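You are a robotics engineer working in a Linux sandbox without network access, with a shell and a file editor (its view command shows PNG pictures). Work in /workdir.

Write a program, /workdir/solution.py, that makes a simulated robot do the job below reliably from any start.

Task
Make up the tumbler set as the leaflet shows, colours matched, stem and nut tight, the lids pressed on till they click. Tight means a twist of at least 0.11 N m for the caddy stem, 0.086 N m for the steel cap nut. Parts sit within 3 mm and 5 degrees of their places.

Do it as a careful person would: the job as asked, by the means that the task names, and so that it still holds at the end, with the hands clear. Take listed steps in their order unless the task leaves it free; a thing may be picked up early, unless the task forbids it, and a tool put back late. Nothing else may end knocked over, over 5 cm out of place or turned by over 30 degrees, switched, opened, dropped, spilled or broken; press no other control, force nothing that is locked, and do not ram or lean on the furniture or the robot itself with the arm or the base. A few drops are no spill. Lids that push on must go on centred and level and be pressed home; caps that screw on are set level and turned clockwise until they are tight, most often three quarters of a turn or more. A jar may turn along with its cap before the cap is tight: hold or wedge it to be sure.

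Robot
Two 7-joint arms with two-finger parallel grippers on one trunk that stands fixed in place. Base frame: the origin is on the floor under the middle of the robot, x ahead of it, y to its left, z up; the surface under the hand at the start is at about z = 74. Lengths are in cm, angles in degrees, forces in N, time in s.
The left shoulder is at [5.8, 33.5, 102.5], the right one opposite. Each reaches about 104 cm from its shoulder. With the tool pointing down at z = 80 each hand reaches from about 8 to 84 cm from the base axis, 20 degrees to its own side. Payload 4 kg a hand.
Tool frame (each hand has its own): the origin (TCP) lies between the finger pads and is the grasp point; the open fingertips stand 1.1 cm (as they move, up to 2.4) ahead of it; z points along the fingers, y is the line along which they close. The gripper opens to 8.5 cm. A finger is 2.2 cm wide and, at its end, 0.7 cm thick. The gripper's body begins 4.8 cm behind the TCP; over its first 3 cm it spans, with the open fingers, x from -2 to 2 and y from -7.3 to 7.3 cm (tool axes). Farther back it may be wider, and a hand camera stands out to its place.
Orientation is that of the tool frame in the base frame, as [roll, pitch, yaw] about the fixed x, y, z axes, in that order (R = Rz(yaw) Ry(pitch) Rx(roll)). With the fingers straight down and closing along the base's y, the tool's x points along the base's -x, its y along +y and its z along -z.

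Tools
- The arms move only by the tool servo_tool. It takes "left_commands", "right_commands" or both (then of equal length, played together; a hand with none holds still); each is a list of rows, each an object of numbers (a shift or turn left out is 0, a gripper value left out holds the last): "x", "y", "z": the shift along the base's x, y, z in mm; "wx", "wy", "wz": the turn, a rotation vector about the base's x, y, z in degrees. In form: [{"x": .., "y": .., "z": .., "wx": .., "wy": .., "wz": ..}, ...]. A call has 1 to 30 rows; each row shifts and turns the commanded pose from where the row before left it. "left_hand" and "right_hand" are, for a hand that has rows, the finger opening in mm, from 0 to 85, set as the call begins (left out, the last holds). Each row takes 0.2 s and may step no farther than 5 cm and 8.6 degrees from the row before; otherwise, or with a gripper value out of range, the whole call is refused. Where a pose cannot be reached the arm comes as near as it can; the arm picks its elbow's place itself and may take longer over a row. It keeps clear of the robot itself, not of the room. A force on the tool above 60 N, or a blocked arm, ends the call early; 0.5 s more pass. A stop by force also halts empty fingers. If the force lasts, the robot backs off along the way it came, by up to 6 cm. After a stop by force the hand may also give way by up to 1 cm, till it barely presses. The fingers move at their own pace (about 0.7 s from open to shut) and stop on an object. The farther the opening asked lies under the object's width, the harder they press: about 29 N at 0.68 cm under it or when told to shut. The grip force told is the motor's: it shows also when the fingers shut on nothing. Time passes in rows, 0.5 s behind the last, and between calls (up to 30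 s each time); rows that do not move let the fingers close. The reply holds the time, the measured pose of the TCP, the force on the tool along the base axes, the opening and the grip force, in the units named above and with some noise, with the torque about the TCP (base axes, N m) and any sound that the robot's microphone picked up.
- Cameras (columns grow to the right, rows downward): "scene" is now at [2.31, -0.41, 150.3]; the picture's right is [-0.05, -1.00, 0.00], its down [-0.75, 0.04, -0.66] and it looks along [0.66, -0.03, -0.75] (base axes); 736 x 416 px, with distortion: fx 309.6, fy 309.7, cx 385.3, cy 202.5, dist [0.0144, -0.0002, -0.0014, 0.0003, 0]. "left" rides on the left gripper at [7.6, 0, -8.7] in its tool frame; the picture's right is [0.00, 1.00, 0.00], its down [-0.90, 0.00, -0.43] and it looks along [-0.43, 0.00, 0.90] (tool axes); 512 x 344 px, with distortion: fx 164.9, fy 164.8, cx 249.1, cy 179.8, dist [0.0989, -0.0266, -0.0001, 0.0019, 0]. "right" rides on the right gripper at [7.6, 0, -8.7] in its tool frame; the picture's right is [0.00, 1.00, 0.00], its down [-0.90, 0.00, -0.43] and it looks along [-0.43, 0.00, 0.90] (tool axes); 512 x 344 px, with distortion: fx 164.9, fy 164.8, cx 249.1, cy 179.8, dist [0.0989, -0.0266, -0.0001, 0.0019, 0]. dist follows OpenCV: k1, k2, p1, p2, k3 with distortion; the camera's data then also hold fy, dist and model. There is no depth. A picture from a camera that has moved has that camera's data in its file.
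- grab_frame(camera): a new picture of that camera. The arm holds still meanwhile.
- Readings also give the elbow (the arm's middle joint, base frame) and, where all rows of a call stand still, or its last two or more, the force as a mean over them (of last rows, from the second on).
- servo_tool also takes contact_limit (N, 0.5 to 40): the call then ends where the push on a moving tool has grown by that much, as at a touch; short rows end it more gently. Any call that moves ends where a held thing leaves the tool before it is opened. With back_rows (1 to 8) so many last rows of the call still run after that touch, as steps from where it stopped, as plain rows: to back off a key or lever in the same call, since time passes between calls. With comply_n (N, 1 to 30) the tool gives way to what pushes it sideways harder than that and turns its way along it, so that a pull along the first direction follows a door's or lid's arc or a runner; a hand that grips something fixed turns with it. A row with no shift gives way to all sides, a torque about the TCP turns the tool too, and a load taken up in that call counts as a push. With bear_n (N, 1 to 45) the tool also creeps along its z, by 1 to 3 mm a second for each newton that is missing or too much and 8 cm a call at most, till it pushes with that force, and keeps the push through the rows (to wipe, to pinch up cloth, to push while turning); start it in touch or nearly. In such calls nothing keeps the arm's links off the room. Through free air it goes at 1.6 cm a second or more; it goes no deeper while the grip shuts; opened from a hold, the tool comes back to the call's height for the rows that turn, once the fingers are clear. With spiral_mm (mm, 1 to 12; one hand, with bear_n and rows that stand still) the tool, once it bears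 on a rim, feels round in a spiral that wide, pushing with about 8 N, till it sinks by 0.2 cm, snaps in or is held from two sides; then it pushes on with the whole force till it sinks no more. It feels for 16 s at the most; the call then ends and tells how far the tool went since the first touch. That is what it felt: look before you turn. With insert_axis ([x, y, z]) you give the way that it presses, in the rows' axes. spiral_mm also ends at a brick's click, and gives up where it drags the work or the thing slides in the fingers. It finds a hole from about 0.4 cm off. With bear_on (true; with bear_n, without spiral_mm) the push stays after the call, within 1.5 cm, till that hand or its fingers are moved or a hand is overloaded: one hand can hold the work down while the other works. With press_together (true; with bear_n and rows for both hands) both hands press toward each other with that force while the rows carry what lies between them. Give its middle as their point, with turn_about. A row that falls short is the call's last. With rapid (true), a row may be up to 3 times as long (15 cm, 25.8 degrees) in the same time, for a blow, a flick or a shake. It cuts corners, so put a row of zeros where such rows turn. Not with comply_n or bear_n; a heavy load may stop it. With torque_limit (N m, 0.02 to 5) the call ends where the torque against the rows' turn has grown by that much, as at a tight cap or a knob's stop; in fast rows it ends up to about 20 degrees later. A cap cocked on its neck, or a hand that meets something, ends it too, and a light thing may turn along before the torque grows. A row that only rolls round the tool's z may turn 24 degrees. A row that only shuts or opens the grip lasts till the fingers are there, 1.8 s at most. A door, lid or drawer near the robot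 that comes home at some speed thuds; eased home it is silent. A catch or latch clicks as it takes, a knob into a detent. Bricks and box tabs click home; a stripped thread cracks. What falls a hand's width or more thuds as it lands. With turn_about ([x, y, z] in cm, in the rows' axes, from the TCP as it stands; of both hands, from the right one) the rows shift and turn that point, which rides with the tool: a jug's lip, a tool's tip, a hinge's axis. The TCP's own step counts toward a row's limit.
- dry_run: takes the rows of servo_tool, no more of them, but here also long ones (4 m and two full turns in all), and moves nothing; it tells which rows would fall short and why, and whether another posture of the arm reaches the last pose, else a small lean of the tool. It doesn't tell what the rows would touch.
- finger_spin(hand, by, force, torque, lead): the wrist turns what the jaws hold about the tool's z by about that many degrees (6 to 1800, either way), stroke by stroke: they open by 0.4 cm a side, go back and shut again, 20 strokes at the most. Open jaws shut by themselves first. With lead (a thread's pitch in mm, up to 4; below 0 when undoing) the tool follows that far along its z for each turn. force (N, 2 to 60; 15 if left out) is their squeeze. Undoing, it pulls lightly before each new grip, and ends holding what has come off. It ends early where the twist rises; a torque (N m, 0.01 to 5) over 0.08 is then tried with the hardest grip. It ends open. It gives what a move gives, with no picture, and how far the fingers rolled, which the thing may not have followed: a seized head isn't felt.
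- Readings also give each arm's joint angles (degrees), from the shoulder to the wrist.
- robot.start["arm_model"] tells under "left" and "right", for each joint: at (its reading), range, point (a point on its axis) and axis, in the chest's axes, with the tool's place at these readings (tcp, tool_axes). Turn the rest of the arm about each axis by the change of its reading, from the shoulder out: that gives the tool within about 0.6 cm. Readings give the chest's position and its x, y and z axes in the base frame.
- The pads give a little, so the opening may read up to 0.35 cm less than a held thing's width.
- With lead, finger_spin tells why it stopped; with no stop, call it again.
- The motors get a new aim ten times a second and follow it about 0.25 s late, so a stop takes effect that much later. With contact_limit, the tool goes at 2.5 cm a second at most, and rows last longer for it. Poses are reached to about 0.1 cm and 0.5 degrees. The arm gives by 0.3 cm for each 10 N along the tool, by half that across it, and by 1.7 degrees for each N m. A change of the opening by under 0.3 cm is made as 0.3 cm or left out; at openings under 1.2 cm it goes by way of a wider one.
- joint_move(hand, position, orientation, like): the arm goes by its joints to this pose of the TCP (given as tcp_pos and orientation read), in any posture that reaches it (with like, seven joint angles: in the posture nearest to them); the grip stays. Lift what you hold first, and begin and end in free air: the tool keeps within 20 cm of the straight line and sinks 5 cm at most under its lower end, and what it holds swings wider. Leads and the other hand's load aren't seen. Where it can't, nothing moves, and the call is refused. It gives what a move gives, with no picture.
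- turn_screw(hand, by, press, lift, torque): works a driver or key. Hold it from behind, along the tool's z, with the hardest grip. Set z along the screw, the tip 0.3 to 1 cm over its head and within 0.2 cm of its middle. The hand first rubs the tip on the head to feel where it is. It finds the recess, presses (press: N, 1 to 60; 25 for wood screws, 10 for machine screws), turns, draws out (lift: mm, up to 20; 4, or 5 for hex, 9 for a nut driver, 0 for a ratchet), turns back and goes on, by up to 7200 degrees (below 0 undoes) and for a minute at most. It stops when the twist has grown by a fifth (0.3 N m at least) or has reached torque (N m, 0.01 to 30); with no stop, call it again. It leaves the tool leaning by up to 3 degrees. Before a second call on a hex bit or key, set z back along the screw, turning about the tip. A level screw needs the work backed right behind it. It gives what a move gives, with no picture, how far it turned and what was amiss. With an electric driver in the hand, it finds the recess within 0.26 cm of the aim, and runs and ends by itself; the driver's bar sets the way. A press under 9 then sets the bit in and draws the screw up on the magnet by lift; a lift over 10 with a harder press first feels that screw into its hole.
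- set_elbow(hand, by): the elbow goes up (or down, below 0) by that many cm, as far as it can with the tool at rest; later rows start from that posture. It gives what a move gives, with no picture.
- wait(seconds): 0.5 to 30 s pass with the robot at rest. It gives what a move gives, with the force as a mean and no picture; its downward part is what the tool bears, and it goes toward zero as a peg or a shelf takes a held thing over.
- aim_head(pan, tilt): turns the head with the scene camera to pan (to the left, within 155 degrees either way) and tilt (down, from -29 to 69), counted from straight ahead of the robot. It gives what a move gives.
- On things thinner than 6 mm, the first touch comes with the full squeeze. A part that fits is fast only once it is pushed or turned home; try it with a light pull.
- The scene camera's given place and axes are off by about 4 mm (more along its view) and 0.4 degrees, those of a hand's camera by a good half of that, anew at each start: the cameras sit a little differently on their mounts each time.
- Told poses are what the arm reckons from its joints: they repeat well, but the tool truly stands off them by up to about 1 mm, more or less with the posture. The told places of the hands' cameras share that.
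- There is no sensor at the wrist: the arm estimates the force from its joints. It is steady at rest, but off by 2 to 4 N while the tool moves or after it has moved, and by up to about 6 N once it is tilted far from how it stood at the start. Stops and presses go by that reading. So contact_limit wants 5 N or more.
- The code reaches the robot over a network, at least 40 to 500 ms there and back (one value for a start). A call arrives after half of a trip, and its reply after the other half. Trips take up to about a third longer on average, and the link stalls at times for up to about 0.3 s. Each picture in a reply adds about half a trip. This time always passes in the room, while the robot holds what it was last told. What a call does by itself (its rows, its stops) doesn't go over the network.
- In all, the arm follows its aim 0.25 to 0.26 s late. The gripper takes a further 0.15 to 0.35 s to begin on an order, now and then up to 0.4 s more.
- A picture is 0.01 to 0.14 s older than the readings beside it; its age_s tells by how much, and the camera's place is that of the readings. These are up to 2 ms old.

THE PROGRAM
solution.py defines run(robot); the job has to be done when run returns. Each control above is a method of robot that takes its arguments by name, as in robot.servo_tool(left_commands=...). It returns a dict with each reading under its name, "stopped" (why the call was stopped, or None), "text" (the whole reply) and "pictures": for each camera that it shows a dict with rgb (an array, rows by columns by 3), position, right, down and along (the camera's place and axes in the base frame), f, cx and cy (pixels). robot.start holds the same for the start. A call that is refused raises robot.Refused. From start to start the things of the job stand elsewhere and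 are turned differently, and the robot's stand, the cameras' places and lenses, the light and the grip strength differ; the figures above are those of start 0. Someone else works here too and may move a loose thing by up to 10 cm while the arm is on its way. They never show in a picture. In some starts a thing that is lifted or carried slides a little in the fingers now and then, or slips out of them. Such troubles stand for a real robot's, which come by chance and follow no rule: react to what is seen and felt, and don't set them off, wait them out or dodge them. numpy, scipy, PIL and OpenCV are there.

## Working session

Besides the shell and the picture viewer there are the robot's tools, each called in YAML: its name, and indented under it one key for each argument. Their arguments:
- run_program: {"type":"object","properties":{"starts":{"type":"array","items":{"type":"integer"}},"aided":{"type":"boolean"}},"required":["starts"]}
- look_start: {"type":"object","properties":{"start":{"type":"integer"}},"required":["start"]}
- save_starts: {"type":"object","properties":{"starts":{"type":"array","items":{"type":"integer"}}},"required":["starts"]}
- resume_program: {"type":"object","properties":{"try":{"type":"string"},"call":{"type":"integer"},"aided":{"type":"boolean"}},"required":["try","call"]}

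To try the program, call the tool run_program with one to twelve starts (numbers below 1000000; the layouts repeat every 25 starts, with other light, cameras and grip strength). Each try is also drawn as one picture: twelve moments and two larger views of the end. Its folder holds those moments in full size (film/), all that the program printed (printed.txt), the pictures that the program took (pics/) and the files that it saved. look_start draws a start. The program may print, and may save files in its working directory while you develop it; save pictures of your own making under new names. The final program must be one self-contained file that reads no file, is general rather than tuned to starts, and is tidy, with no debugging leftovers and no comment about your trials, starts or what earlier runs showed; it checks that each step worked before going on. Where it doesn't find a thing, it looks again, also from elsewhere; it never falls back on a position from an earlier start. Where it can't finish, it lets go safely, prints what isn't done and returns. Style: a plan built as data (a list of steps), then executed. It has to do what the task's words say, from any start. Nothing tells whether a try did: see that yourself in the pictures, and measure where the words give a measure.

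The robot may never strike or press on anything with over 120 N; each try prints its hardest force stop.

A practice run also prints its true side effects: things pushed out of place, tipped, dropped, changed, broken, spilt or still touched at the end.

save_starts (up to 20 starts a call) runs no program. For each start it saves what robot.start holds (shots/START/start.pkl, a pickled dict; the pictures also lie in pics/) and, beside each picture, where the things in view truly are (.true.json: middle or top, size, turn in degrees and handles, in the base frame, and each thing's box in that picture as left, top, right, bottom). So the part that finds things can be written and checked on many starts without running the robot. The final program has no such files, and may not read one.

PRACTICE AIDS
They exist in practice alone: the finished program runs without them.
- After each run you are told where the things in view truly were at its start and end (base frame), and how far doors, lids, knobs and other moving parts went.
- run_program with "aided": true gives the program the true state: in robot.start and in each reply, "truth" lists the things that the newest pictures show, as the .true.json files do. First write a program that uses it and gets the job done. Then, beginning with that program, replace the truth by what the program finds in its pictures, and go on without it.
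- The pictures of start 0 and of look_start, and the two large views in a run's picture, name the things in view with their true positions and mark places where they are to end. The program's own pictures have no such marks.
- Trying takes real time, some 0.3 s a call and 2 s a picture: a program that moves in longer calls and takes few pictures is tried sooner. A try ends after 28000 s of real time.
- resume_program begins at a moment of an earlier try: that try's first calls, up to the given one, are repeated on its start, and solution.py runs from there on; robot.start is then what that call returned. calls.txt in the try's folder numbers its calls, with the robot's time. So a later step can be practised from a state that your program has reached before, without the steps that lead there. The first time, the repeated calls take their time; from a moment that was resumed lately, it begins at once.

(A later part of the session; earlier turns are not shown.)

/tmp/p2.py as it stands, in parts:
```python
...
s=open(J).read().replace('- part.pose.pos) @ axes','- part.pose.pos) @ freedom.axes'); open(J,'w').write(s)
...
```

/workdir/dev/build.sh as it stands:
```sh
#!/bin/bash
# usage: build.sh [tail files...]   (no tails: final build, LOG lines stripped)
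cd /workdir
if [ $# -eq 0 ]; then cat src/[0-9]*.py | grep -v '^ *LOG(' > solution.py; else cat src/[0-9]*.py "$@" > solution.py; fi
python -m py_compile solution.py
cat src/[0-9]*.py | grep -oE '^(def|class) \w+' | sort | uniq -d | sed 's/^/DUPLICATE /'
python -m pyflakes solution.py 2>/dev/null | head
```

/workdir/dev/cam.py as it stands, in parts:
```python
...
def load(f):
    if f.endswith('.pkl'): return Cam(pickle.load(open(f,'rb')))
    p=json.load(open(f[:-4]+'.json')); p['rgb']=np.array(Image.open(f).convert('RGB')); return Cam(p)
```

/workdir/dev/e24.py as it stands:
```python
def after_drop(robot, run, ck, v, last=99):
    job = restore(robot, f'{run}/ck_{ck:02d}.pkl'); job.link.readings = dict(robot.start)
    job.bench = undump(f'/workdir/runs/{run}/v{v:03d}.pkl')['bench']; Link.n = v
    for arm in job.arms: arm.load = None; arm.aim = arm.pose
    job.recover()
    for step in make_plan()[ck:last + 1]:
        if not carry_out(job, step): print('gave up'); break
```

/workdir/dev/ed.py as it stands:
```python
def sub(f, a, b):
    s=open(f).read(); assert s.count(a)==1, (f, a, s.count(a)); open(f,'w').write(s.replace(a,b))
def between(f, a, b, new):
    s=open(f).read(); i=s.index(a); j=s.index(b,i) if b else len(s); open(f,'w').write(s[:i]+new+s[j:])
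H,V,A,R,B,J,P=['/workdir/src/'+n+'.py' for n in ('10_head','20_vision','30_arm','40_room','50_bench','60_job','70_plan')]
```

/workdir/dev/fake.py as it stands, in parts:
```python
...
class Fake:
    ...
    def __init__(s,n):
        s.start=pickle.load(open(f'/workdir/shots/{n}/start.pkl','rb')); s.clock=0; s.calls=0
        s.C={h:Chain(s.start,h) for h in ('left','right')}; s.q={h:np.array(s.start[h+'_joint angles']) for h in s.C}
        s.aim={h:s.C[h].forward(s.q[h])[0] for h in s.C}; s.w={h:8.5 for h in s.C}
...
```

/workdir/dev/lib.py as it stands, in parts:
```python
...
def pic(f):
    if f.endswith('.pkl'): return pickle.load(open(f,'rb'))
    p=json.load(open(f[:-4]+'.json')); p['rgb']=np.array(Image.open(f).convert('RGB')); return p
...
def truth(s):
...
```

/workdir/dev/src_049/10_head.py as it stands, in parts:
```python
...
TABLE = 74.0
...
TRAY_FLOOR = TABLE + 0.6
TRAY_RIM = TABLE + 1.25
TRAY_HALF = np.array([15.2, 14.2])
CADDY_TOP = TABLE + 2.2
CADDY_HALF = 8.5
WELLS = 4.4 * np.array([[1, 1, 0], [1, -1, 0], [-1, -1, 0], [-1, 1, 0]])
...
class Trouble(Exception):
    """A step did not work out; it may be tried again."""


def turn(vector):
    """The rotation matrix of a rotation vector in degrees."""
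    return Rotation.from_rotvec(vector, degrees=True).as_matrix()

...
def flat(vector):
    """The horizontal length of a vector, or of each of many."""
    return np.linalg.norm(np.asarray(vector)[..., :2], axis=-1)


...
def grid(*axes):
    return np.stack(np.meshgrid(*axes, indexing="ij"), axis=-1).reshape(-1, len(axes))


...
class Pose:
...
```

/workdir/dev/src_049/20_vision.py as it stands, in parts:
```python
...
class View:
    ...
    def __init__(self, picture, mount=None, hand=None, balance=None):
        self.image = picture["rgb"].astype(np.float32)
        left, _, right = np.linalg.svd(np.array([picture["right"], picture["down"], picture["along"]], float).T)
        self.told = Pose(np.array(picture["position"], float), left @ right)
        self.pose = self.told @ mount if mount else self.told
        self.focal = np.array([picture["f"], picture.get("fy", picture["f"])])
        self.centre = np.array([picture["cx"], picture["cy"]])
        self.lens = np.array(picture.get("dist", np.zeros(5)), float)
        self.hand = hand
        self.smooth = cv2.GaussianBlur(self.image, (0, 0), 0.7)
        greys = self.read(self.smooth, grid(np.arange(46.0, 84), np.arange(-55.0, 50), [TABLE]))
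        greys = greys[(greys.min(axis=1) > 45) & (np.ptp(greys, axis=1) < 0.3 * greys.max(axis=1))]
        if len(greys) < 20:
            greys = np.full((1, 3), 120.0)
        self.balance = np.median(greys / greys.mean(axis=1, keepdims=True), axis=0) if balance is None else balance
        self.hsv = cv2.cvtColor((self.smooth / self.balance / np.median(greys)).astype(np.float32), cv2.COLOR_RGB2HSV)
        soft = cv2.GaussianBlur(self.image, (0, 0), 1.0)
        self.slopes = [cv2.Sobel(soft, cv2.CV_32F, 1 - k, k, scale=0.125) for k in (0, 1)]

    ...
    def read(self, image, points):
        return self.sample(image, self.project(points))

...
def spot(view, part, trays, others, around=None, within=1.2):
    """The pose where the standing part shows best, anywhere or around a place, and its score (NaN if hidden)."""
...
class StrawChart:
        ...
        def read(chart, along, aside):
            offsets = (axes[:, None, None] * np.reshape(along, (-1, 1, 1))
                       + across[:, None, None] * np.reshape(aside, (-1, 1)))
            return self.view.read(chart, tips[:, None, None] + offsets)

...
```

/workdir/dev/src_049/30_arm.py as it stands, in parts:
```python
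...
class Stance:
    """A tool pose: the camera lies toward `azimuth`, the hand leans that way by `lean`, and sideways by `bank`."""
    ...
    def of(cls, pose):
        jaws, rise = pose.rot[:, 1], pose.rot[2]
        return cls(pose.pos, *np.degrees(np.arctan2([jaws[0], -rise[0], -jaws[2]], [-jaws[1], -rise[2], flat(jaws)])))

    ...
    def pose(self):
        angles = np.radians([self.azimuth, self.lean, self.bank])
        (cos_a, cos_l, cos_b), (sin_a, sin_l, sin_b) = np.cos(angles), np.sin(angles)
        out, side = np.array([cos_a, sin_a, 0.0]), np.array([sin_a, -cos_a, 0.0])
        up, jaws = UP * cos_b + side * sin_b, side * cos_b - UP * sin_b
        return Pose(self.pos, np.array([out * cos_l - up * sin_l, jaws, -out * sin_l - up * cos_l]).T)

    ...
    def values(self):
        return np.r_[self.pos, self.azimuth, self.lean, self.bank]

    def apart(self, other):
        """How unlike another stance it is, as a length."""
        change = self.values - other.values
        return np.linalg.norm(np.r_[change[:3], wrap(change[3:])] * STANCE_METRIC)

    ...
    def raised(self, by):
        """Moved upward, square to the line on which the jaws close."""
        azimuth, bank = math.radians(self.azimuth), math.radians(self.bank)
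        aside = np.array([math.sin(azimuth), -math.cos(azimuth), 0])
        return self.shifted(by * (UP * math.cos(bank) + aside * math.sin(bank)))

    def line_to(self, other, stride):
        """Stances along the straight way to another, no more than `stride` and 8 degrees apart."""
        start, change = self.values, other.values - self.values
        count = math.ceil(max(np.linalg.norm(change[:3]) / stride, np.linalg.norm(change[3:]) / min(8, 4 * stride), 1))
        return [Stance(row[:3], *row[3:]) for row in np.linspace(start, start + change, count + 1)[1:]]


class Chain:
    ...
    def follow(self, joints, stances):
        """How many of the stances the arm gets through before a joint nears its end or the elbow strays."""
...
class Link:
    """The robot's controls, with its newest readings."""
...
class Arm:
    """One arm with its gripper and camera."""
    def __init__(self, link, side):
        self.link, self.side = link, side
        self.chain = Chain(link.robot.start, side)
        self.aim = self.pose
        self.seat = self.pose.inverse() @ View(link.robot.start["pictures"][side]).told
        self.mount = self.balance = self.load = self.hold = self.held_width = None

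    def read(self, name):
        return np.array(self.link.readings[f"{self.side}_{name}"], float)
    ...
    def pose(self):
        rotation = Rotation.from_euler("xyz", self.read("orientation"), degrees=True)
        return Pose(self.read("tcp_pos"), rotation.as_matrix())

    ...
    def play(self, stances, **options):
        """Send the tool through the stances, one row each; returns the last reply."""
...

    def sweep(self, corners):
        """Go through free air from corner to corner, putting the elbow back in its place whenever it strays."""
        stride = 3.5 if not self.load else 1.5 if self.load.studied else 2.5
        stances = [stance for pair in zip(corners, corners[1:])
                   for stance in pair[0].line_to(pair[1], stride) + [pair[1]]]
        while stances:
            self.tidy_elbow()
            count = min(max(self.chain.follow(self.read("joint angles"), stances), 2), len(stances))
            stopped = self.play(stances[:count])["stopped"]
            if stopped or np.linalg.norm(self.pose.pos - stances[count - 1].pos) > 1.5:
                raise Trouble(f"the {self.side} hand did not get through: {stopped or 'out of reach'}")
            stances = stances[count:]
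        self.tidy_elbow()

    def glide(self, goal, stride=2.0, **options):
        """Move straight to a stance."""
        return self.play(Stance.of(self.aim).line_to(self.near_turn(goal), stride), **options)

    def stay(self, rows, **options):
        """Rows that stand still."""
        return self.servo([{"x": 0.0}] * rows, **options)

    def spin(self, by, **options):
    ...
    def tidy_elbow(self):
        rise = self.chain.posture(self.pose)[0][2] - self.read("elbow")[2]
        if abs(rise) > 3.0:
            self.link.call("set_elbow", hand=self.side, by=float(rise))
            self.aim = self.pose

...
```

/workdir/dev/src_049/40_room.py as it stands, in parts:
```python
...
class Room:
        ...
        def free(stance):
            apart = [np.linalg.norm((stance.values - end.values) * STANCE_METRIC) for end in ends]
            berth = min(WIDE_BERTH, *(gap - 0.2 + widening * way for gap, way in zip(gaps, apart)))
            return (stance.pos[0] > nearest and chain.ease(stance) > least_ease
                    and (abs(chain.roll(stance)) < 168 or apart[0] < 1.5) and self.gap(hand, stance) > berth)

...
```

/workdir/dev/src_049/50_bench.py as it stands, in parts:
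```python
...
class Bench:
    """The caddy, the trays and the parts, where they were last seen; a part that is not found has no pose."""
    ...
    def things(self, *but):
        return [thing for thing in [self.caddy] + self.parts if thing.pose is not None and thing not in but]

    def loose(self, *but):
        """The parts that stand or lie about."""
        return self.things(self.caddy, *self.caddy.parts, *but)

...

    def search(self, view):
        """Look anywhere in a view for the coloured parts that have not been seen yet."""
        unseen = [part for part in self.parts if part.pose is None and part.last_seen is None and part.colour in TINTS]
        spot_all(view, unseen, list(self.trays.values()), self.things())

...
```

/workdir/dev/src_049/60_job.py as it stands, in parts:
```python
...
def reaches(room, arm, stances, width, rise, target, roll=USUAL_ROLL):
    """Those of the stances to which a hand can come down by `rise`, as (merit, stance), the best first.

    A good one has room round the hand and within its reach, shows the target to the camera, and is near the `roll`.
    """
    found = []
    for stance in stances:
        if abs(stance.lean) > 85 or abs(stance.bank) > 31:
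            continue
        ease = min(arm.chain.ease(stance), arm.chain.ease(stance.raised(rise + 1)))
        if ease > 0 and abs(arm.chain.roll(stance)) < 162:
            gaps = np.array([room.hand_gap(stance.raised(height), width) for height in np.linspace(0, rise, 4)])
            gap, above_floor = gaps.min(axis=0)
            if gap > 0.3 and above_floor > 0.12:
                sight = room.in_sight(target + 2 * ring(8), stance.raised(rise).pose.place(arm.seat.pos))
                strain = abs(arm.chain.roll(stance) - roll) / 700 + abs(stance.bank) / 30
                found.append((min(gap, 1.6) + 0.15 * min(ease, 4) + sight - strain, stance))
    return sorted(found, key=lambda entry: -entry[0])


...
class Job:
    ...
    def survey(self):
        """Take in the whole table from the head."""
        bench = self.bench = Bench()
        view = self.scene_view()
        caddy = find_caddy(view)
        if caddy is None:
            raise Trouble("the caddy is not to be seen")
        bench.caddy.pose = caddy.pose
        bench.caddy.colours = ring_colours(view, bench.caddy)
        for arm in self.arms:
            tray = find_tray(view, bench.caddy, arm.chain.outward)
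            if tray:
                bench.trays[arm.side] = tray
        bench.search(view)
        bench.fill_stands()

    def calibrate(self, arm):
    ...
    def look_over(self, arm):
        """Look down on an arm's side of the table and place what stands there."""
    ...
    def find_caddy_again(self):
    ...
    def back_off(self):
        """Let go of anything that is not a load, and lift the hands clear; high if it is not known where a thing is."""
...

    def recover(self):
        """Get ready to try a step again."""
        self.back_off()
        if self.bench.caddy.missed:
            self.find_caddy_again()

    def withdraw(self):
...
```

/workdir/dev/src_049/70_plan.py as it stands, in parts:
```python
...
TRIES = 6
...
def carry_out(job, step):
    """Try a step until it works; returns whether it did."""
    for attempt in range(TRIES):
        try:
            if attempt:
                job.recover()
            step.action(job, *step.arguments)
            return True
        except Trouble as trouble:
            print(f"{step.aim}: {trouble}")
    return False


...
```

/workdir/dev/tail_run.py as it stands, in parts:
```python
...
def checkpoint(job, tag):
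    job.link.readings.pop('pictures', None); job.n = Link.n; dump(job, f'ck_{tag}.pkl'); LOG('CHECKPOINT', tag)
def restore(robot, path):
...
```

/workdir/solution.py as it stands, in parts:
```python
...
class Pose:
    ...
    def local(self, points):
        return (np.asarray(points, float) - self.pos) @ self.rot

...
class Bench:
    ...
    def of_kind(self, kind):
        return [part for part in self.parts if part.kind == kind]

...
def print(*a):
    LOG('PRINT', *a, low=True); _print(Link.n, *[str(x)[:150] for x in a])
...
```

```bash
cd /workdir; export OMP_NUM_THREADS=1; grep -n "def apart" -A4 src/30_arm.py; cat > /tmp/hl.py <<'E'
import sys, os, glob, numpy as np
os.chdir('/tmp'); g={}
exec(open('/workdir/solution.py').read(), g)
L=[]
for p in sorted(glob.glob('/workdir/runs/0[34]*/ck_01.pkl')):
    try: b=g['undump'](p).bench
    except Exception as e: continue
    if 'right' not in b.trays: print('no tray',p); continue
    h=np.array([b.trays['right'].local(q.pose.pos) for q in b.of_kind('holder') if q.pose]); 
    if len(h)==4: L.append(h[np.argsort(-h[:,1]),:2].ravel())
    else: print(p,len(h))
L=np.array(L); m=np.median(L,0); print(len(L), m, np.sort(abs(L-m).max(1))[-6:])
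E
python /tmp/hl.py
python - <<'E'
exec(open('/workdir/dev/ed.py').read())
between(V,"        greys = greys[(greys.min(axis=1) > 45) & (np.ptp","        self.hsv = cv2.cvtColor",'''        greys = np.vstack([greys[greys.mean(axis=1) > 45], np.full((10, 3), 120.0)])
        self.balance = cast_of(greys) if balance is None else balance
        evened = greys / self.balance
        greys = greys[np.ptp(evened, axis=1) < np.maximum(0.3 * evened.max(axis=1), np.ptp(evened, axis=1).min() + 1)]
''')
E
sed -n 1,30p src/20_vision.py | head -8
```

```text
54:    def apart(self, other):
55-        """How unlike another stance it is, as a length."""
56-        change = self.values - other.values
57-        return np.linalg.norm(np.r_[change[:3], wrap(change[3:])] * STANCE_METRIC)
58-
72 [10.7  10.99 10.69  5.77 10.67  0.54 10.63 -4.68] [0.31 0.32 0.32 0.33 0.33 0.35]
# ----------------------------------------------------------------------------------------------
# Pictures
# ----------------------------------------------------------------------------------------------

class View:
    """One picture with its camera. `mount` corrects the told camera pose; `hand` is (tool pose, opening)."""

    def __init__(self, picture, mount=None, hand=None, balance=None):
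```

```bash
cd /workdir; export OMP_NUM_THREADS=1; python - <<'E'
exec(open('/workdir/dev/ed.py').read())
between(V,"        greys = self.read(self.smooth, grid(np.arange(46.0, 84)","        self.hsv = cv2.cvtColor",'''        table = self.read(self.smooth, grid(np.arange(46.0, 84), np.arange(-55.0, 50), [TABLE]))
        evened = table / (cast_of(table) if balance is None else balance)
        greys = table[(evened.min(axis=1) > 45) & (np.ptp(evened, axis=1) < 0.3 * evened.max(axis=1))]
        if len(greys) < 20:
            greys = np.full((1, 3), 120.0)
        self.balance = cast_of(greys) if balance is None else balance
''')
sub(V,'''class View:
    """One picture''','''def cast_of(pixels):
    """The shares of red, green and blue that are usual among those of some pixels that are not dark."""
    lit = np.vstack([pixels[pixels.mean(axis=1) > 45], np.ones(3)])
    return np.median(lit / lit.mean(axis=1, keepdims=True), axis=0)


class View:
    """One picture''')
sub(H,"CADDY_TOP = TABLE + 2.2\n","HOLDER_ROW = np.array([[10.7, 11.0 - 5.22 * index, TRAY_FLOOR - TRAY_RIM] for index in range(4)])  # on their tray\nCADDY_TOP = TABLE + 2.2\n")
sub(B,'''    def search(self, view):''','''    def place_holders(self, view):
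        """Put the row of holders on the tray where most of it shows; the straws that stand in them go along."""
        holders, trays = self.of_kind("holder"), list(self.trays.values())
        straws = [straw for straw in self.loose() if straw.kind == "straw"]
        others = self.things(*holders, *straws)
        for places in (tray.place(HOLDER_ROW) for tray in trays):
            scores = [spot(view, holders[0], trays, others, place)[1] for place in places]
            LOG("holders", places[0], np.array(scores))
            if sum(score > 0.4 for score in scores) >= 2:
                stands = [(straw, holder) for straw, holder in product(straws, holders)
                          if holder.pose and flat(straw.pose.pos - holder.pose.pos) < 1 and straw.pose.tilt < 15]
                for holder, place in zip(holders, places):
                    holder.pose = Pose(place)
                for straw, holder in stands:
                    straw.pose = holder.pose

    def search(self, view):''')
sub(J,'''                bench.trays[arm.side] = tray
        bench.search(view)
''','''                bench.trays[arm.side] = tray
        bench.place_holders(view)
        bench.search(view)
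''')
sub(J,'''            bench.trays[arm.side] = tray
        for part in bench.loose():
''','''            bench.trays[arm.side] = tray
            bench.place_holders(view)
        for part in bench.loose():
''')
between(A,"    def sweep(self, corners):","    def glide(self",'''    def sweep(self, corners):
        """Go through free air from corner to corner, putting the elbow back in its place whenever it strays.

        If the hand does not get through, it goes back a little; from then on it feels its way near that place.
        """
        stride = 3.5 if not self.load else 1.5 if self.load.studied else 2.5
        stances = [stance for pair in zip(corners, corners[1:])
                   for stance in pair[0].line_to(pair[1], stride) + [pair[1]]]
        while stances:
            self.tidy_elbow()
            count = min(max(self.chain.follow(self.read("joint angles"), stances), 2), len(stances))
            leg, stances = [Stance.of(self.aim)] + stances[:count], stances[count:]
            wary = any(np.linalg.norm(stance.pos - bump.pos) < 12 for stance in leg for bump in self.bumps)
            stopped = self.play(leg[1:], **({"contact_limit": 14} if wary else {}))["stopped"]
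            if stopped or np.linalg.norm(self.pose.pos - leg[-1].pos) > 1.5:
                self.bumps.append(self.stance)
                reached = np.argmin([self.stance.apart(stance) for stance in leg])
                self.play(leg[:max(reached, 1)][:-3:-1], contact_limit=20)
                raise Blocked(f"the {self.side} hand did not get through: {stopped or 'it fell short'}")
        self.tidy_elbow()

''')
sub(A,"        self.mount = self.balance = self.load = self.hold = self.held_width = None\n","        self.mount = self.balance = self.load = self.hold = self.held_width = None\n        self.bumps = []\n")
sub(H,'''    """A step did not work out; it may be tried again."""
''','''    """A step did not work out; it may be tried again."""


class Blocked(Trouble):
    """A hand was held up on a way that seemed free."""
''')
sub(J,'''                found.append((min(gap, 1.6) + 0.15 * min(ease, 4) + sight - strain, stance))''','''                strain += sum(stance.raised(rise).apart(bump) < 5 for bump in arm.bumps)
                found.append((min(gap, 1.6) + 0.15 * min(ease, 4) + sight - strain, stance))''')
sub(J,'''    def recover(self):
        """Get ready to try a step again."""
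        self.back_off()
        if self.bench.caddy.missed:
            self.find_caddy_again()
''','''    def recover(self, trouble):
        """Get ready to try a step again; if a hand was held up, things are not where they were thought to be."""
        self.back_off()
        if self.bench.caddy.missed:
            self.find_caddy_again()
        if isinstance(trouble, Blocked) and all(arm.mount for arm in self.arms):
            for arm in self.arms:
                self.look_over(arm)
''')
sub(P,'''    for attempt in range(TRIES):
        try:
            if attempt:
                job.recover()
            step.action(job, *step.arguments)
            return True
        except Trouble as trouble:
            print(f"{step.aim}: {trouble}")
''','''    setback = None
    for _ in range(TRIES):
        try:
            if setback:
                job.recover(setback)
            step.action(job, *step.arguments)
            return True
        except Trouble as trouble:
            setback = trouble
            print(f"{step.aim}: {trouble}")
''')
E
sed -n '/    def find_caddy_again/,/^$/p' src/60_job.py; grep -n "recover(" -r dev/*.py src | head
cat > dev/t_survey.py <<'E'
exec(open('/workdir/dev/lib.py').read())
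import os
class F:
    def __init__(s,p): s.p=p
    def picture(s,c): return s.p
class Ar:
    def __init__(s,side): s.side=side; s.chain=type('c',(),{'outward':1.0 if side=='left' else -1.0})
dirs=sorted(glob.glob('/workdir/runs/049_start*')+glob.glob('/workdir/runs/050_start*'))
gains=[np.array(eval(a)) for a in sys.argv[1:]] or [np.ones(3)]
for d in dirs:
    fs=sorted(glob.glob(d+'/pics/*scene.png'),key=lambda f:int(os.path.basename(f).split('_')[0])); fs=[f for f in fs if not os.path.basename(f).startswith('000')]
    T=truth(int(d[-2:])); out=d[-2:]
    for gain in gains:
        p=pic(fs[0]); p['rgb']=np.clip(p['rgb']*gain,0,255).astype(np.uint8)
        job=Job.__new__(Job); job.arms=[Ar('left'),Ar('right')]; job.scene_view=lambda:View(p); sc=[]
        def LOG(*a,low=False):
            if a[0]=='holders': sc.append(a[2])
        try: job.survey()
        except Trouble as e: out+=' | '+str(e); continue
        b=job.bench; sh=b.caddy.pose.pos[:2]-T['caddy'][0][:2]; bad=[]
        for q in b.parts:
            if q.kind in('nut','pin','holder'): continue
            if q.pose is None: bad.append(q.name+'?')
            elif q.name in T and min(flat(q.pose.pos[:2]-sh-t[:2]) for t in T[q.name])>1.6: bad.append(q.name+'!')
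        out+=f' | {np.array(sc[-1]).round(1) if len(gains)==1 else ""} {np.nanmax(np.r_[sc[0],0]).round(1)} {",".join(bad)}'
    print(out)
E
time python dev/t_survey.py 2>&1 | tail -25
```

```text
    def find_caddy_again(self):
        bench = self.bench
        view = self.look_down(self.arm_for(bench.caddy.pose.pos), bench.caddy.pose.pos[1])
        if not bench.caddy_sighted(view):
            before, found = bench.caddy.pose, find_caddy(view)
            bench.caddy.move_to(found.pose if found else before)
            if not bench.caddy_sighted(view):
                bench.caddy.move_to(before)
                raise Trouble("the caddy is not to be found")

dev/e24.py:5:    job.recover()
dev/e_drop.py:29:    part.lose(); arm.jaws(fitting.diameter + SLACK); arm.stay(8); job.recover()
dev/e_drop2.py:29:    part.lose(); arm.jaws(fitting.diameter + SLACK); arm.stay(8); job.recover()
dev/e_nut.py:29:    part.lose(); arm.jaws(fitting.diameter + SLACK); arm.stay(8); job.recover()
dev/solution_049.py:2739:    def recover(self):
dev/solution_049.py:2789:                job.recover()
src/70_plan.py:39:                job.recover(setback)
src/60_job.py:985:    def recover(self, trouble):
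25 | [0.8 0.9 0.9 0.9] 0.0 
26 | [0.9 0.8 0.9 0.9] 0.2 
27 | [0.9 0.9 0.9 0.9] 0.3 
28 | [0.9 0.9 0.9 0.9] 0.2 
29 | [0.9 0.9 0.9 0.9] 0.2 
30 | [0.9 0.9 0.9 0.9] 0.2 
31 | [0.9 0.9 0.9 0.9] 0.2 
32 | [0.9 0.9 0.9 0.9] 0.1 
33 | [0.9 0.9 0.9 0.9] 0.0 orange boot!,orange lid!
34 | [0.9 0.9 0.9 0.9] 0.2 orange tumbler?
35 | [0.9 0.9 0.9 0.9] 0.0 
36 | [0.9 0.9 0.9 0.9] 0.1 
37 | [0.9 0.9 0.9 0.9] 0.2 
38 | [0.9 0.9 0.9 0.9] 0.2 
39 | [0.9 0.9 0.9 0.9] 0.0 
40 | [0.9 0.9 0.9 0.9] 0.3 
41 | [0.9 0.9 0.9 0.9] 0.1 
42 | [0.9 0.8 0.9 0.9] 0.2 
43 | [0.9 0.9 0.9 0.9] 0.1 
44 | [0.9 0.9 0.9 0.9] 0.3 
45 | [0.9 0.9 0.9 0.9] 0.1 
46 | [0.9 0.9 0.9 0.9] 0.2 
47 | [0.9 0.9 0.9 0.9] 0.1 
48 | [0.8 0.9 0.8 0.9] 0.2 
real	0m18.796s
user	0m18.325s
sys	0m0.471s
```

```bash
cd /workdir; export OMP_NUM_THREADS=1; sed -i 's/if sum(score > 0.4 for score in scores) >= 2:/if sum(score > 0.55 for score in scores) >= 2:/' src/50_bench.py; sed -i 's/job.recover()/job.recover(None)/' dev/e24.py dev/e_drop.py dev/e_drop2.py dev/e_nut.py; python dev/t_survey.py "[1.24,.97,.8]" "[.76,1.06,1.2]" "[.85,1.2,.9]" "[1.15,.8,1.15]" "[.65,.65,.65]" "[1.35,1.35,1.35]" 2>&1 | sed 's/ 0\.[0-4] / /g; s/  */ /g' | grep "[a-z]" | cut -c1-230; cat > /tmp/s33.py <<'E'
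exec(open('/workdir/dev/t_survey.py').read().split("dirs=")[0])
for n in (33,34):
    d=f'/workdir/runs/049_start{n}'; f=[f for f in sorted(glob.glob(d+'/pics/*scene.png')) if '000_' not in f][0]
    job=Job.__new__(Job); job.arms=[Ar('left'),Ar('right')]; v=View(pic(f)); job.scene_view=lambda:v; job.survey(); T=truth(n)
    for q in job.bench.parts:
        if q.colour=='orange':
            pose,s=spot(v,q,list(job.bench.trays.values()),[],T[q.name][0][:3],1.5)
            print(n,q.name,q.pose and q.pose.pos,T[q.name][0][:3],round(s,2), q.pose and round(spot(v,q,list(job.bench.trays.values()),[],q.pose.pos,0.4)[1],2), v.read(v.hsv,T[q.name][0][None,:3]+[-1.8,0,1.2]))
E
python /tmp/s33.py
```

```text
25 | orange lid? | | | | | orange lid?
27 | | | | | | orange lid?
33 | | | | | orange boot!,orange lid! | 
34 | | | | | | orange lid?
37 | | | | | | orange lid?
38 | orange lid? | | | | | orange lid?
39 | | | | | | orange lid?
40 | | | | | | orange lid?
42 | | | | | | orange lid?
33 orange tumbler [84.  20.8 74. ] [82.2 20.6 74. ] 0.89 0.93 [[55.59  0.13  0.75]]
33 orange boot [ 73.2 -25.2  74.6] [55.8 24.5 74.6] 0.9 0.78 [[16.84  0.3   0.79]]
33 orange lid [58.  25.2 74.6] [ 71.  -24.7  74.6] 0.79 0.68 [[170.68   0.13   0.78]]
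34 orange tumbler None [76.1 25.5 74.6] 0.33 None [[161.15   0.26   0.72]]
34 orange boot [54.4 40.4 74.6] [53.8 39.6 74.6] 0.92 0.92 [[23.31  0.76  0.7 ]]
34 orange lid [ 66.8 -17.2  74.6] [ 66.2 -17.8  74.6] 0.76 0.76 [[24.57  0.51  0.96]]
```

```bash
cd /workdir; export OMP_NUM_THREADS=1; python - <<'E'
exec(open('/workdir/dev/ed.py').read())
sub(V,"        self.hsv = cv2.cvtColor((self.smooth / self.balance / np.median(greys)).astype(np.float32), cv2.COLOR_RGB2HSV)\n","""        evened = self.smooth / self.balance / np.median(greys)
        evened = np.where(self.smooth > 250, evened.max(axis=2, keepdims=True), evened)  # glare has no colour
        self.hsv = cv2.cvtColor(evened.astype(np.float32), cv2.COLOR_RGB2HSV)
""")
import pickle
key=lambda n: round(float(pickle.load(open(f'/workdir/shots/{n}/start.pkl','rb'))['pictures']['scene']['f']),3)
T={key(1014):dict(wrong=True), key(1001):dict(right=[1.24,.97,.78]), key(1002):dict(right=[.76,1.06,1.2]), key(1003):dict(right=[.88,1.18,.9],scene=[1.24,.97,.8]), key(1005):dict(right=[1.14,.82,1.14],scene=[.76,1.06,1.2])}
open('/workdir/dev/e_cast.py','w').write(f'''
TESTS = {T!r}
def _test(robot): return TESTS.get(round(float(robot.start['pictures']['scene']['f']), 3), {{}})
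_picture = Link.picture
def _cast_picture(self, camera):
    p = _picture(self, camera); gain = _test(self.robot).get(camera)
    if gain: p['rgb'] = np.clip(p['rgb'] * np.array(gain), 0, 255).astype(np.uint8)
    return p
Link.picture = _cast_picture
_carry2 = carry_out
def carry_out(job, step):
    test = _test(job.link.robot)
    if step.aim.startswith('find the kit'): print('TEST', test)
    if test.get('wrong') and step.aim == 'set the cap nut on':
        for k, place in ((2, [88., -48.9, 74]), (3, [82.8, -45.3, 74]), (1, [85., -55.3, 74])):
            job.bench.of_kind('holder')[k].pose = job.bench.of_kind('straw')[k].pose = Pose(np.array(place) + [0, job.bench.caddy.pose.pos[1], 0])
    return _carry2(job, step)
''')
E
bash dev/build.sh dev/tail_run.py dev/e_cast.py; python dev/t_survey.py 2>&1 | grep "[a-z]"; cp -r src dev/src_052
```

```text
33 | [0.9 0.9 0.9 0.9] 0.0 orange boot!,orange lid!
34 | [0.9 0.9 0.9 0.9] 0.2 orange tumbler?
```

run_program:
  starts: [39,46,1014,1059,1001,1002,1003,1005]

```text
start 39: the program ran to its end; ended at 1789 s after 910 calls; force stops 0; side effects: none; picture: runs/057_start39/film.png
truly, at the start (base frame, cm): tumbler caddy middle [67.6, -10.0, 75.6], turned -90.0 degrees; teal silicone boot middle [60.9, 23.5, 75.9], turned -90.0 degrees; teal tumbler middle [68.4, 15.5, 79.3], turned -90.0 degrees; steel straw middle [74.9, -28.6, 81.7], turned -94.0 degrees; orange silicone boot middle [53.1, 28.7, 75.9], turned -118.0 degrees; orange tumbler middle [83.5, 15.4, 78.7], turned 101.0 degrees; steel straw middle [74.6, -33.8, 81.7], turned -94.0 degrees; green silicone boot middle [60.9, 12.5, 75.9], turned -90.0 degrees; green tumbler middle [67.1, 26.3, 79.3], turned -79.0 degrees; steel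 straw middle [74.2, -38.9, 81.7], turned -94.0 degrees; purple silicone boot middle [53.9, 11.7, 75.9], turned 112.0 degrees; purple tumbler middle [76.1, 26.5, 79.3], turned -90.0 degrees; steel straw middle [73.9, -44.1, 81.7], turned -94.0 degrees; round caddy grip middle [67.0, -49.3, 75.5], turned 7.0 degrees; teal tumbler lid middle [64.2, -41.1, 75.4], turned -86.0 degrees; orange tumbler lid middle [61.8, -29.2, 75.4], turned -94.0 degrees
truly, at the end (base frame, cm): tumbler caddy middle [57.9, -13.8, 75.6], turned -84.0 degrees; teal silicone boot middle [53.1, -9.8, 76.5], turned -121.0 degrees; teal tumbler middle [53.1, -9.8, 80.3], turned -121.0 degrees; steel straw middle [61.9, -8.9, 83.2], turned -95.0 degrees; orange silicone boot middle [53.9, -18.6, 76.5], turned 122.0 degrees; orange tumbler middle [53.9, -18.6, 80.3], turned 110.0 degrees; steel straw middle [62.8, -17.6, 83.2], turned -90.0 degrees; green silicone boot middle [62.8, -17.7, 76.5], turned -30.0 degrees; green tumbler middle [62.8, -17.6, 80.3], turned -131.0 degrees; steel straw middle [53.8, -18.6, 83.2], turned -39.0 degrees; purple silicone boot middle [61.9, -9.0, 76.5], turned 57.0 degrees; purple tumbler middle [61.9, -9.0, 80.3], turned 131.0 degrees; steel straw middle [53.1, -9.7, 83.2], turned -45.0 degrees; round caddy grip middle [57.9, -13.7, 92.0], turned 26.0 degrees; teal tumbler lid middle [53.1, -9.8, 85.3], turned -55.0 degrees; orange tumbler lid middle [53.9, -18.6, 85.3], turned 59.0 degrees
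0 TEST {}
17 find the kit and draw the caddy near: the caddy's rings are not where they were seen
910 The tumbler set is made up.

start 46: the program ran to its end; ended at 1481 s after 869 calls; force stops 0; side effects: none; picture: runs/057_start46/film.png
truly, at the start (base frame, cm): tumbler caddy middle [67.6, 5.0, 75.6], turned -90.0 degrees; teal silicone boot middle [61.7, 40.7, 75.9], turned -162.0 degrees; teal tumbler middle [68.4, 30.5, 79.3], turned -90.0 degrees; steel straw middle [76.0, -11.9, 81.7], turned -95.0 degrees; orange silicone boot middle [52.1, 34.4, 75.9], turned 92.0 degrees; orange tumbler middle [76.1, 30.5, 79.3], turned -90.0 degrees; steel straw middle [75.5, -17.1, 81.7], turned -95.0 degrees; green silicone boot middle [60.9, 27.5, 75.9], turned -90.0 degrees; green tumbler middle [53.4, 45.1, 79.3], turned -24.0 degrees; steel straw middle [75.1, -22.3, 81.7], turned -95.0 degrees; purple silicone boot middle [53.3, 25.9, 75.9], turned 133.0 degrees; purple tumbler middle [74.9, 42.7, 79.3], turned -31.0 degrees; steel straw middle [74.6, -27.5, 81.7], turned -95.0 degrees; round caddy grip middle [64.5, -41.1, 74.9], turned -41.0 degrees; teal tumbler lid middle [65.0, -31.7, 75.4], turned 104.0 degrees; orange tumbler lid middle [62.9, -12.3, 75.4], turned -95.0 degrees
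truly, at the end (base frame, cm): tumbler caddy middle [58.0, 4.9, 75.6], turned -90.0 degrees; teal silicone boot middle [53.5, 9.4, 76.5], turned 61.0 degrees; teal tumbler middle [53.5, 9.5, 80.3], turned -120.0 degrees; steel straw middle [62.5, 9.4, 83.2], turned -170.0 degrees; orange silicone boot middle [53.6, 0.6, 76.5], turned 129.0 degrees; orange tumbler middle [53.6, 0.6, 80.3], turned -104.0 degrees; steel straw middle [62.4, 0.5, 83.2], turned -70.0 degrees; green silicone boot middle [62.4, 0.5, 76.5], turned -77.0 degrees; green tumbler middle [62.4, 0.5, 80.3], turned -38.0 degrees; steel straw middle [53.6, 0.6, 83.2], turned -46.0 degrees; purple silicone boot middle [62.5, 9.3, 76.5], turned 130.0 degrees; purple tumbler middle [62.5, 9.3, 80.3], turned -106.0 degrees; steel straw middle [53.5, 9.5, 83.2], turned -49.0 degrees; round caddy grip middle [57.9, 5.0, 92.0], turned -9.0 degrees; teal tumbler lid middle [53.5, 9.5, 85.3], turned 130.0 degrees; orange tumbler lid middle [53.6, 0.6, 85.3], turned 40.0 degrees
0 TEST {}
869 The tumbler set is made up.

start 1014: the program ran to its end; ended at 1803 s after 918 calls; force stops 1, the hardest at 78 N; side effects: none; picture: runs/057_start1014/film.png
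truly, at the start (base frame, cm): tumbler caddy middle [67.6, -10.0, 75.6], turned -90.0 degrees; teal silicone boot middle [60.9, 23.5, 75.9], turned -90.0 degrees; teal tumbler middle [68.4, 15.5, 79.3], turned -90.0 degrees; steel straw middle [74.9, -28.6, 81.7], turned -94.0 degrees; orange silicone boot middle [53.1, 28.7, 75.9], turned -118.0 degrees; orange tumbler middle [83.5, 15.4, 78.7], turned 101.0 degrees; steel straw middle [74.6, -33.8, 81.7], turned -94.0 degrees; green silicone boot middle [60.9, 12.5, 75.9], turned -90.0 degrees; green tumbler middle [67.1, 26.3, 79.3], turned -79.0 degrees; steel straw middle [74.2, -38.9, 81.7], turned -94.0 degrees; purple silicone boot middle [53.9, 11.7, 75.9], turned 112.0 degrees; purple tumbler middle [76.1, 26.5, 79.3], turned -90.0 degrees; steel straw middle [73.9, -44.1, 81.7], turned -94.0 degrees; round caddy grip middle [67.0, -49.3, 75.5], turned 7.0 degrees; teal tumbler lid middle [64.2, -41.1, 75.4], turned -86.0 degrees; orange tumbler lid middle [61.8, -29.2, 75.4], turned -94.0 degrees
truly, at the end (base frame, cm): tumbler caddy middle [58.1, -9.9, 75.6], turned -88.0 degrees; teal silicone boot middle [53.5, -5.6, 76.5], turned -121.0 degrees; teal tumbler middle [53.5, -5.6, 80.3], turned -116.0 degrees; steel straw middle [62.4, -5.2, 83.2], turned -4.0 degrees; orange silicone boot middle [53.9, -14.4, 76.5], turned -104.0 degrees; orange tumbler middle [53.8, -14.4, 80.3], turned 106.0 degrees; steel straw middle [62.8, -14.1, 83.2], turned -55.0 degrees; green silicone boot middle [62.8, -14.1, 76.5], turned -77.0 degrees; green tumbler middle [62.8, -14.1, 80.3], turned -121.0 degrees; steel straw middle [53.8, -14.4, 83.2], turned -42.0 degrees; purple silicone boot middle [62.4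, -5.2, 76.5], turned -164.0 degrees; purple tumbler middle [62.4, -5.2, 80.3], turned 120.0 degrees; steel straw middle [53.4, -5.6, 83.2], turned -36.0 degrees; round caddy grip middle [58.2, -9.9, 92.0], turned 61.0 degrees; teal tumbler lid middle [53.4, -5.6, 85.3], turned -50.0 degrees; orange tumbler lid middle [53.8, -14.4, 85.3], turned -24.0 degrees
0 TEST {'wrong': True}
231 set the cap nut on: the right hand did not get through: stopped in row 15 (right hand): the force on the tool passed its limit at 78 N (the readings a
918 The tumbler set is made up.

start 1059: the program ran to its end; ended at 1710 s after 931 calls; force stops 0; side effects: none; picture: runs/057_start1059/film.png
truly, at the start (base frame, cm): tumbler caddy middle [67.0, -1.5, 75.6], turned -88.0 degrees; teal silicone boot middle [60.4, 29.7, 75.9], turned -115.0 degrees; teal tumbler middle [70.4, 25.6, 79.3], turned 83.0 degrees; steel straw middle [74.1, -17.7, 81.7], turned -90.0 degrees; orange silicone boot middle [53.8, 39.6, 75.9], turned -144.0 degrees; orange tumbler middle [76.1, 25.5, 79.3], turned -90.0 degrees; steel straw middle [74.1, -22.9, 81.7], turned -90.0 degrees; green silicone boot middle [60.9, 22.5, 75.9], turned -90.0 degrees; green tumbler middle [66.0, 39.0, 79.3], turned 51.0 degrees; steel straw middle [74.1, -28.1, 81.7], turned -90.0 degrees; purple silicone boot middle [53.6, 18.9, 75.9], turned 41.0 degrees; purple tumbler middle [76.1, 36.5, 79.3], turned -90.0 degrees; steel straw middle [74.0, -33.3, 81.7], turned -90.0 degrees; round caddy grip middle [70.4, -46.0, 74.9], turned 16.0 degrees; teal tumbler lid middle [53.5, -44.9, 75.0], turned 145.0 degrees; orange tumbler lid middle [66.2, -17.8, 75.4], turned 92.0 degrees
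truly, at the end (base frame, cm): tumbler caddy middle [58.0, -1.3, 75.6], turned -90.0 degrees; teal silicone boot middle [53.6, 3.1, 76.5], turned -173.0 degrees; teal tumbler middle [53.6, 3.0, 80.3], turned 43.0 degrees; steel straw middle [62.5, 3.2, 83.2], turned -120.0 degrees; orange silicone boot middle [53.6, -5.7, 76.5], turned 147.0 degrees; orange tumbler middle [53.5, -5.7, 80.3], turned -89.0 degrees; steel straw middle [62.6, -5.6, 83.2], turned -51.0 degrees; green silicone boot middle [62.5, -5.6, 76.5], turned -36.0 degrees; green tumbler middle [62.5, -5.6, 80.3], turned 19.0 degrees; steel straw middle [53.5, -5.7, 83.2], turned -44.0 degrees; purple silicone boot middle [62.5, 3.2, 76.5], turned 50.0 degrees; purple tumbler middle [62.5, 3.2, 80.3], turned -149.0 degrees; steel straw middle [53.6, 3.0, 83.2], turned -29.0 degrees; round caddy grip middle [58.0, -1.2, 92.0], turned 65.0 degrees; teal tumbler lid middle [53.6, 3.0, 85.3], turned 173.0 degrees; orange tumbler lid middle [53.5, -5.7, 85.3], turned 118.0 degrees
0 TEST {'right': [0.88, 1.18, 0.9], 'scene': [1.24, 0.97, 0.8]}
822 press the near left lid till it clicks: the teal lid does not click
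931 The tumbler set is made up.

start 1001: the program ran to its end; ended at 1670 s after 866 calls; force stops 0; side effects: none; picture: runs/057_start1001/film.png
truly, at the start (base frame, cm): tumbler caddy middle [66.6, -0.9, 75.6], turned -91.0 degrees; teal silicone boot middle [52.3, 40.3, 75.9], turned -84.0 degrees; teal tumbler middle [68.4, 25.5, 79.3], turned -90.0 degrees; steel straw middle [75.9, -15.4, 81.7], turned -91.0 degrees; orange silicone boot middle [55.6, 29.7, 75.9], turned 47.0 degrees; orange tumbler middle [76.1, 25.5, 79.3], turned -90.0 degrees; steel straw middle [75.8, -20.6, 81.7], turned -91.0 degrees; green silicone boot middle [60.9, 22.5, 75.9], turned -90.0 degrees; green tumbler middle [74.3, 34.8, 79.3], turned -170.0 degrees; steel straw middle [75.7, -25.8, 81.7], turned -91.0 degrees; purple silicone boot middle [54.5, 17.7, 75.9], turned 5.0 degrees; purple tumbler middle [60.1, 40.4, 79.3], turned 49.0 degrees; steel straw middle [75.5, -31.0, 81.7], turned -91.0 degrees; round caddy grip middle [53.6, -31.6, 75.5], turned 102.0 degrees; teal tumbler lid middle [62.6, -46.1, 74.8], turned 1.0 degrees; orange tumbler lid middle [70.7, -14.8, 75.4], turned -101.0 degrees
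truly, at the end (base frame, cm): tumbler caddy middle [57.9, -0.9, 75.6], turned -91.0 degrees; teal silicone boot middle [53.6, 3.6, 76.5], turned -107.0 degrees; teal tumbler middle [53.6, 3.7, 80.3], turned -123.0 degrees; steel straw middle [62.6, 3.4, 83.2], turned -143.0 degrees; orange silicone boot middle [53.5, -5.2, 76.5], turned 61.0 degrees; orange tumbler middle [53.4, -5.1, 80.3], turned -100.0 degrees; steel straw middle [62.4, -5.2, 83.2], turned -60.0 degrees; green silicone boot middle [62.3, -5.3, 76.5], turned -81.0 degrees; green tumbler middle [62.4, -5.2, 80.3], turned 167.0 degrees; steel straw middle [53.4, -5.1, 83.2], turned -47.0 degrees; purple silicone boot middle [62.5, 3.5, 76.5], turned 3.0 degrees; purple tumbler middle [62.6, 3.4, 80.3], turned 25.0 degrees; steel straw middle [53.6, 3.7, 83.2], turned -44.0 degrees; round caddy grip middle [57.9, -0.9, 92.0], turned 108.0 degrees; teal tumbler lid middle [53.6, 3.7, 85.3], turned 45.0 degrees; orange tumbler lid middle [53.4, -5.1, 85.3], turned -71.0 degrees
0 TEST {'right': [0.76, 1.06, 1.2]}
866 The tumbler set is made up.

start 1002: the program ran to its end; ended at 1572 s after 901 calls; force stops 0; side effects: none; picture: runs/057_start1002/film.png
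truly, at the start (base frame, cm): tumbler caddy middle [67.6, -5.0, 75.6], turned -90.0 degrees; teal silicone boot middle [60.9, 28.5, 75.9], turned -90.0 degrees; teal tumbler middle [68.4, 20.5, 79.3], turned -90.0 degrees; steel straw middle [73.5, -21.3, 81.7], turned -92.0 degrees; orange silicone boot middle [53.4, 28.5, 75.9], turned -90.0 degrees; orange tumbler middle [76.1, 20.5, 79.3], turned -90.0 degrees; steel straw middle [73.3, -26.5, 81.7], turned -92.0 degrees; green silicone boot middle [60.9, 17.5, 75.9], turned -90.0 degrees; green tumbler middle [52.8, 20.1, 79.3], turned 9.0 degrees; steel straw middle [73.1, -31.7, 81.7], turned -92.0 degrees; purple silicone boot middle [52.8, 12.6, 75.9], turned 92.0 degrees; purple tumbler middle [76.0, 34.6, 79.3], turned -159.0 degrees; steel straw middle [72.9, -36.9, 81.7], turned -92.0 degrees; round caddy grip middle [61.1, -36.0, 75.5], turned -128.0 degrees; teal tumbler lid middle [53.6, -34.1, 75.4], turned -13.0 degrees; orange tumbler lid middle [66.2, -21.5, 75.4], turned -107.0 degrees
truly, at the end (base frame, cm): tumbler caddy middle [57.8, -5.0, 75.6], turned -92.0 degrees; teal silicone boot middle [53.6, -0.4, 76.5], turned -119.0 degrees; teal tumbler middle [53.6, -0.3, 80.3], turned -120.0 degrees; steel straw middle [62.5, -0.7, 83.2], turned -23.0 degrees; orange silicone boot middle [53.3, -9.2, 76.5], turned -58.0 degrees; orange tumbler middle [53.3, -9.2, 80.3], turned -114.0 degrees; steel straw middle [62.2, -9.4, 83.2], turned -46.0 degrees; green silicone boot middle [62.2, -9.5, 76.5], turned -86.0 degrees; green tumbler middle [62.2, -9.4, 80.3], turned 7.0 degrees; steel straw middle [53.2, -9.2, 83.2], turned -50.0 degrees; purple silicone boot middle [62.4, -0.7,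 76.5], turned -176.0 degrees; purple tumbler middle [62.5, -0.7, 80.3], turned 140.0 degrees; steel straw middle [53.6, -0.3, 83.2], turned -32.0 degrees; round caddy grip middle [57.8, -5.0, 92.0], turned -108.0 degrees; teal tumbler lid middle [53.6, -0.3, 85.3], turned 5.0 degrees; orange tumbler lid middle [53.3, -9.2, 85.3], turned -86.0 degrees
0 TEST {'right': [0.76, 1.06, 1.2]}
901 The tumbler set is made up.

start 1003: the program ran to its end; ended at 1953 s after 1082 calls; force stops 0; side effects: none; picture: runs/057_start1003/film.png
truly, at the start (base frame, cm): tumbler caddy middle [67.1, -0.7, 75.6], turned -87.0 degrees; teal silicone boot middle [69.9, 32.3, 75.9], turned -175.0 degrees; teal tumbler middle [68.4, 25.5, 79.3], turned -90.0 degrees; steel straw middle [76.0, -17.1, 81.7], turned -94.0 degrees; orange silicone boot middle [53.4, 33.5, 75.9], turned -90.0 degrees; orange tumbler middle [76.1, 25.5, 79.3], turned -90.0 degrees; steel straw middle [75.6, -22.2, 81.7], turned -94.0 degrees; green silicone boot middle [60.9, 22.5, 75.9], turned -90.0 degrees; green tumbler middle [58.6, 40.8, 79.3], turned 34.0 degrees; steel straw middle [75.3, -27.4, 81.7], turned -94.0 degrees; purple silicone boot middle [54.4, 26.0, 75.9], turned -98.0 degrees; purple tumbler middle [76.9, 35.3, 79.3], turned -47.0 degrees; steel straw middle [74.9, -32.6, 81.7], turned -94.0 degrees; round caddy grip middle [70.6, -20.5, 75.5], turned 131.0 degrees; teal tumbler lid middle [69.2, -31.0, 75.4], turned -155.0 degrees; orange tumbler lid middle [61.7, -15.0, 75.4], turned -22.0 degrees
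truly, at the end (base frame, cm): tumbler caddy middle [58.0, -1.8, 75.6], turned -88.0 degrees; teal silicone boot middle [53.5, 2.6, 76.5], turned 46.0 degrees; teal tumbler middle [53.5, 2.6, 80.3], turned -120.0 degrees; steel straw middle [62.4, 2.7, 83.2], turned 177.0 degrees; orange silicone boot middle [53.6, -6.2, 76.5], turned -65.0 degrees; orange tumbler middle [53.6, -6.3, 80.3], turned -99.0 degrees; steel straw middle [62.6, -5.9, 83.2], turned -45.0 degrees; green silicone boot middle [62.5, -6.0, 76.5], turned -68.0 degrees; green tumbler middle [62.6, -5.9, 80.3], turned -23.0 degrees; steel straw middle [53.6, -6.2, 83.2], turned -43.0 degrees; purple silicone boot middle [62.3, 2.7, 76.5], turned -12.0 degrees; purple tumbler middle [62.4, 2.7, 80.3], turned -105.0 degrees; steel straw middle [53.5, 2.6, 83.2], turned 151.0 degrees; round caddy grip middle [58.0, -1.8, 92.0], turned 146.0 degrees; teal tumbler lid middle [53.5, 2.6, 85.3], turned -137.0 degrees; orange tumbler lid middle [53.6, -6.3, 85.3], turned -22.0 degrees
0 TEST {'right': [0.88, 1.18, 0.9], 'scene': [1.24, 0.97, 0.8]}
46 find the kit and draw the caddy near: the caddy's rings are not where they were seen
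652 put the far right tumbler in: the green tumbler slipped out of the fingers
981 put the near left straw in: the straw slipped out of the fingers
1082 The tumbler set is made up.

start 1005: the program ran to its end; ended at 1752 s after 957 calls; force stops 0; side effects: none; picture: runs/057_start1005/film.png
truly, at the start (base frame, cm): tumbler caddy middle [66.3, -1.7, 75.6], turned -95.0 degrees; teal silicone boot middle [60.9, 33.5, 75.9], turned -90.0 degrees; teal tumbler middle [68.4, 25.5, 79.3], turned -90.0 degrees; steel straw middle [75.1, -18.0, 81.7], turned -90.0 degrees; orange silicone boot middle [54.9, 40.3, 75.9], turned -77.0 degrees; orange tumbler middle [76.1, 25.5, 79.3], turned -90.0 degrees; steel straw middle [75.1, -23.2, 81.7], turned -90.0 degrees; green silicone boot middle [60.9, 22.5, 75.9], turned -90.0 degrees; green tumbler middle [69.0, 38.5, 79.3], turned -167.0 degrees; steel straw middle [75.1, -28.4, 81.7], turned -90.0 degrees; purple silicone boot middle [52.7, 17.8, 75.9], turned 105.0 degrees; purple tumbler middle [76.1, 36.5, 79.3], turned -90.0 degrees; steel straw middle [75.1, -33.6, 81.7], turned -90.0 degrees; round caddy grip middle [66.1, -46.2, 74.9], turned 120.0 degrees; teal tumbler lid middle [69.1, -20.8, 75.4], turned -58.0 degrees; orange tumbler lid middle [62.1, -19.5, 75.4], turned -90.0 degrees
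truly, at the end (base frame, cm): tumbler caddy middle [58.1, -1.8, 75.6], turned -95.0 degrees; teal silicone boot middle [54.1, 3.0, 76.5], turned -119.0 degrees; teal tumbler middle [54.2, 3.0, 80.3], turned -120.0 degrees; steel straw middle [62.9, 2.3, 83.2], turned -20.0 degrees; orange silicone boot middle [53.4, -5.8, 76.5], turned -145.0 degrees; orange tumbler middle [53.4, -5.7, 80.3], turned -103.0 degrees; steel straw middle [62.2, -6.5, 83.2], turned -50.0 degrees; green silicone boot middle [62.2, -6.5, 76.5], turned -79.0 degrees; green tumbler middle [62.2, -6.5, 80.3], turned 147.0 degrees; steel straw middle [53.3, -5.7, 83.2], turned -41.0 degrees; purple silicone boot middle [62.9, 2.3, 76.5], turned 116.0 degrees; purple tumbler middle [62.9, 2.4, 80.3], turned -137.0 degrees; steel straw middle [54.2, 3.0, 83.2], turned -53.0 degrees; round caddy grip middle [58.1, -1.7, 92.0], turned 152.0 degrees; teal tumbler lid middle [54.2, 3.0, 85.3], turned -62.0 degrees; orange tumbler lid middle [53.4, -5.7, 85.3], turned -20.0 degrees
0 TEST {'right': [1.14, 0.82, 1.14], 'scene': [0.76, 1.06, 1.2]}
63 set the stem on its stud: the stem slipped out of the fingers
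860 put the far left straw in: the straw is not in its seat
957 The tumbler set is made up.
```

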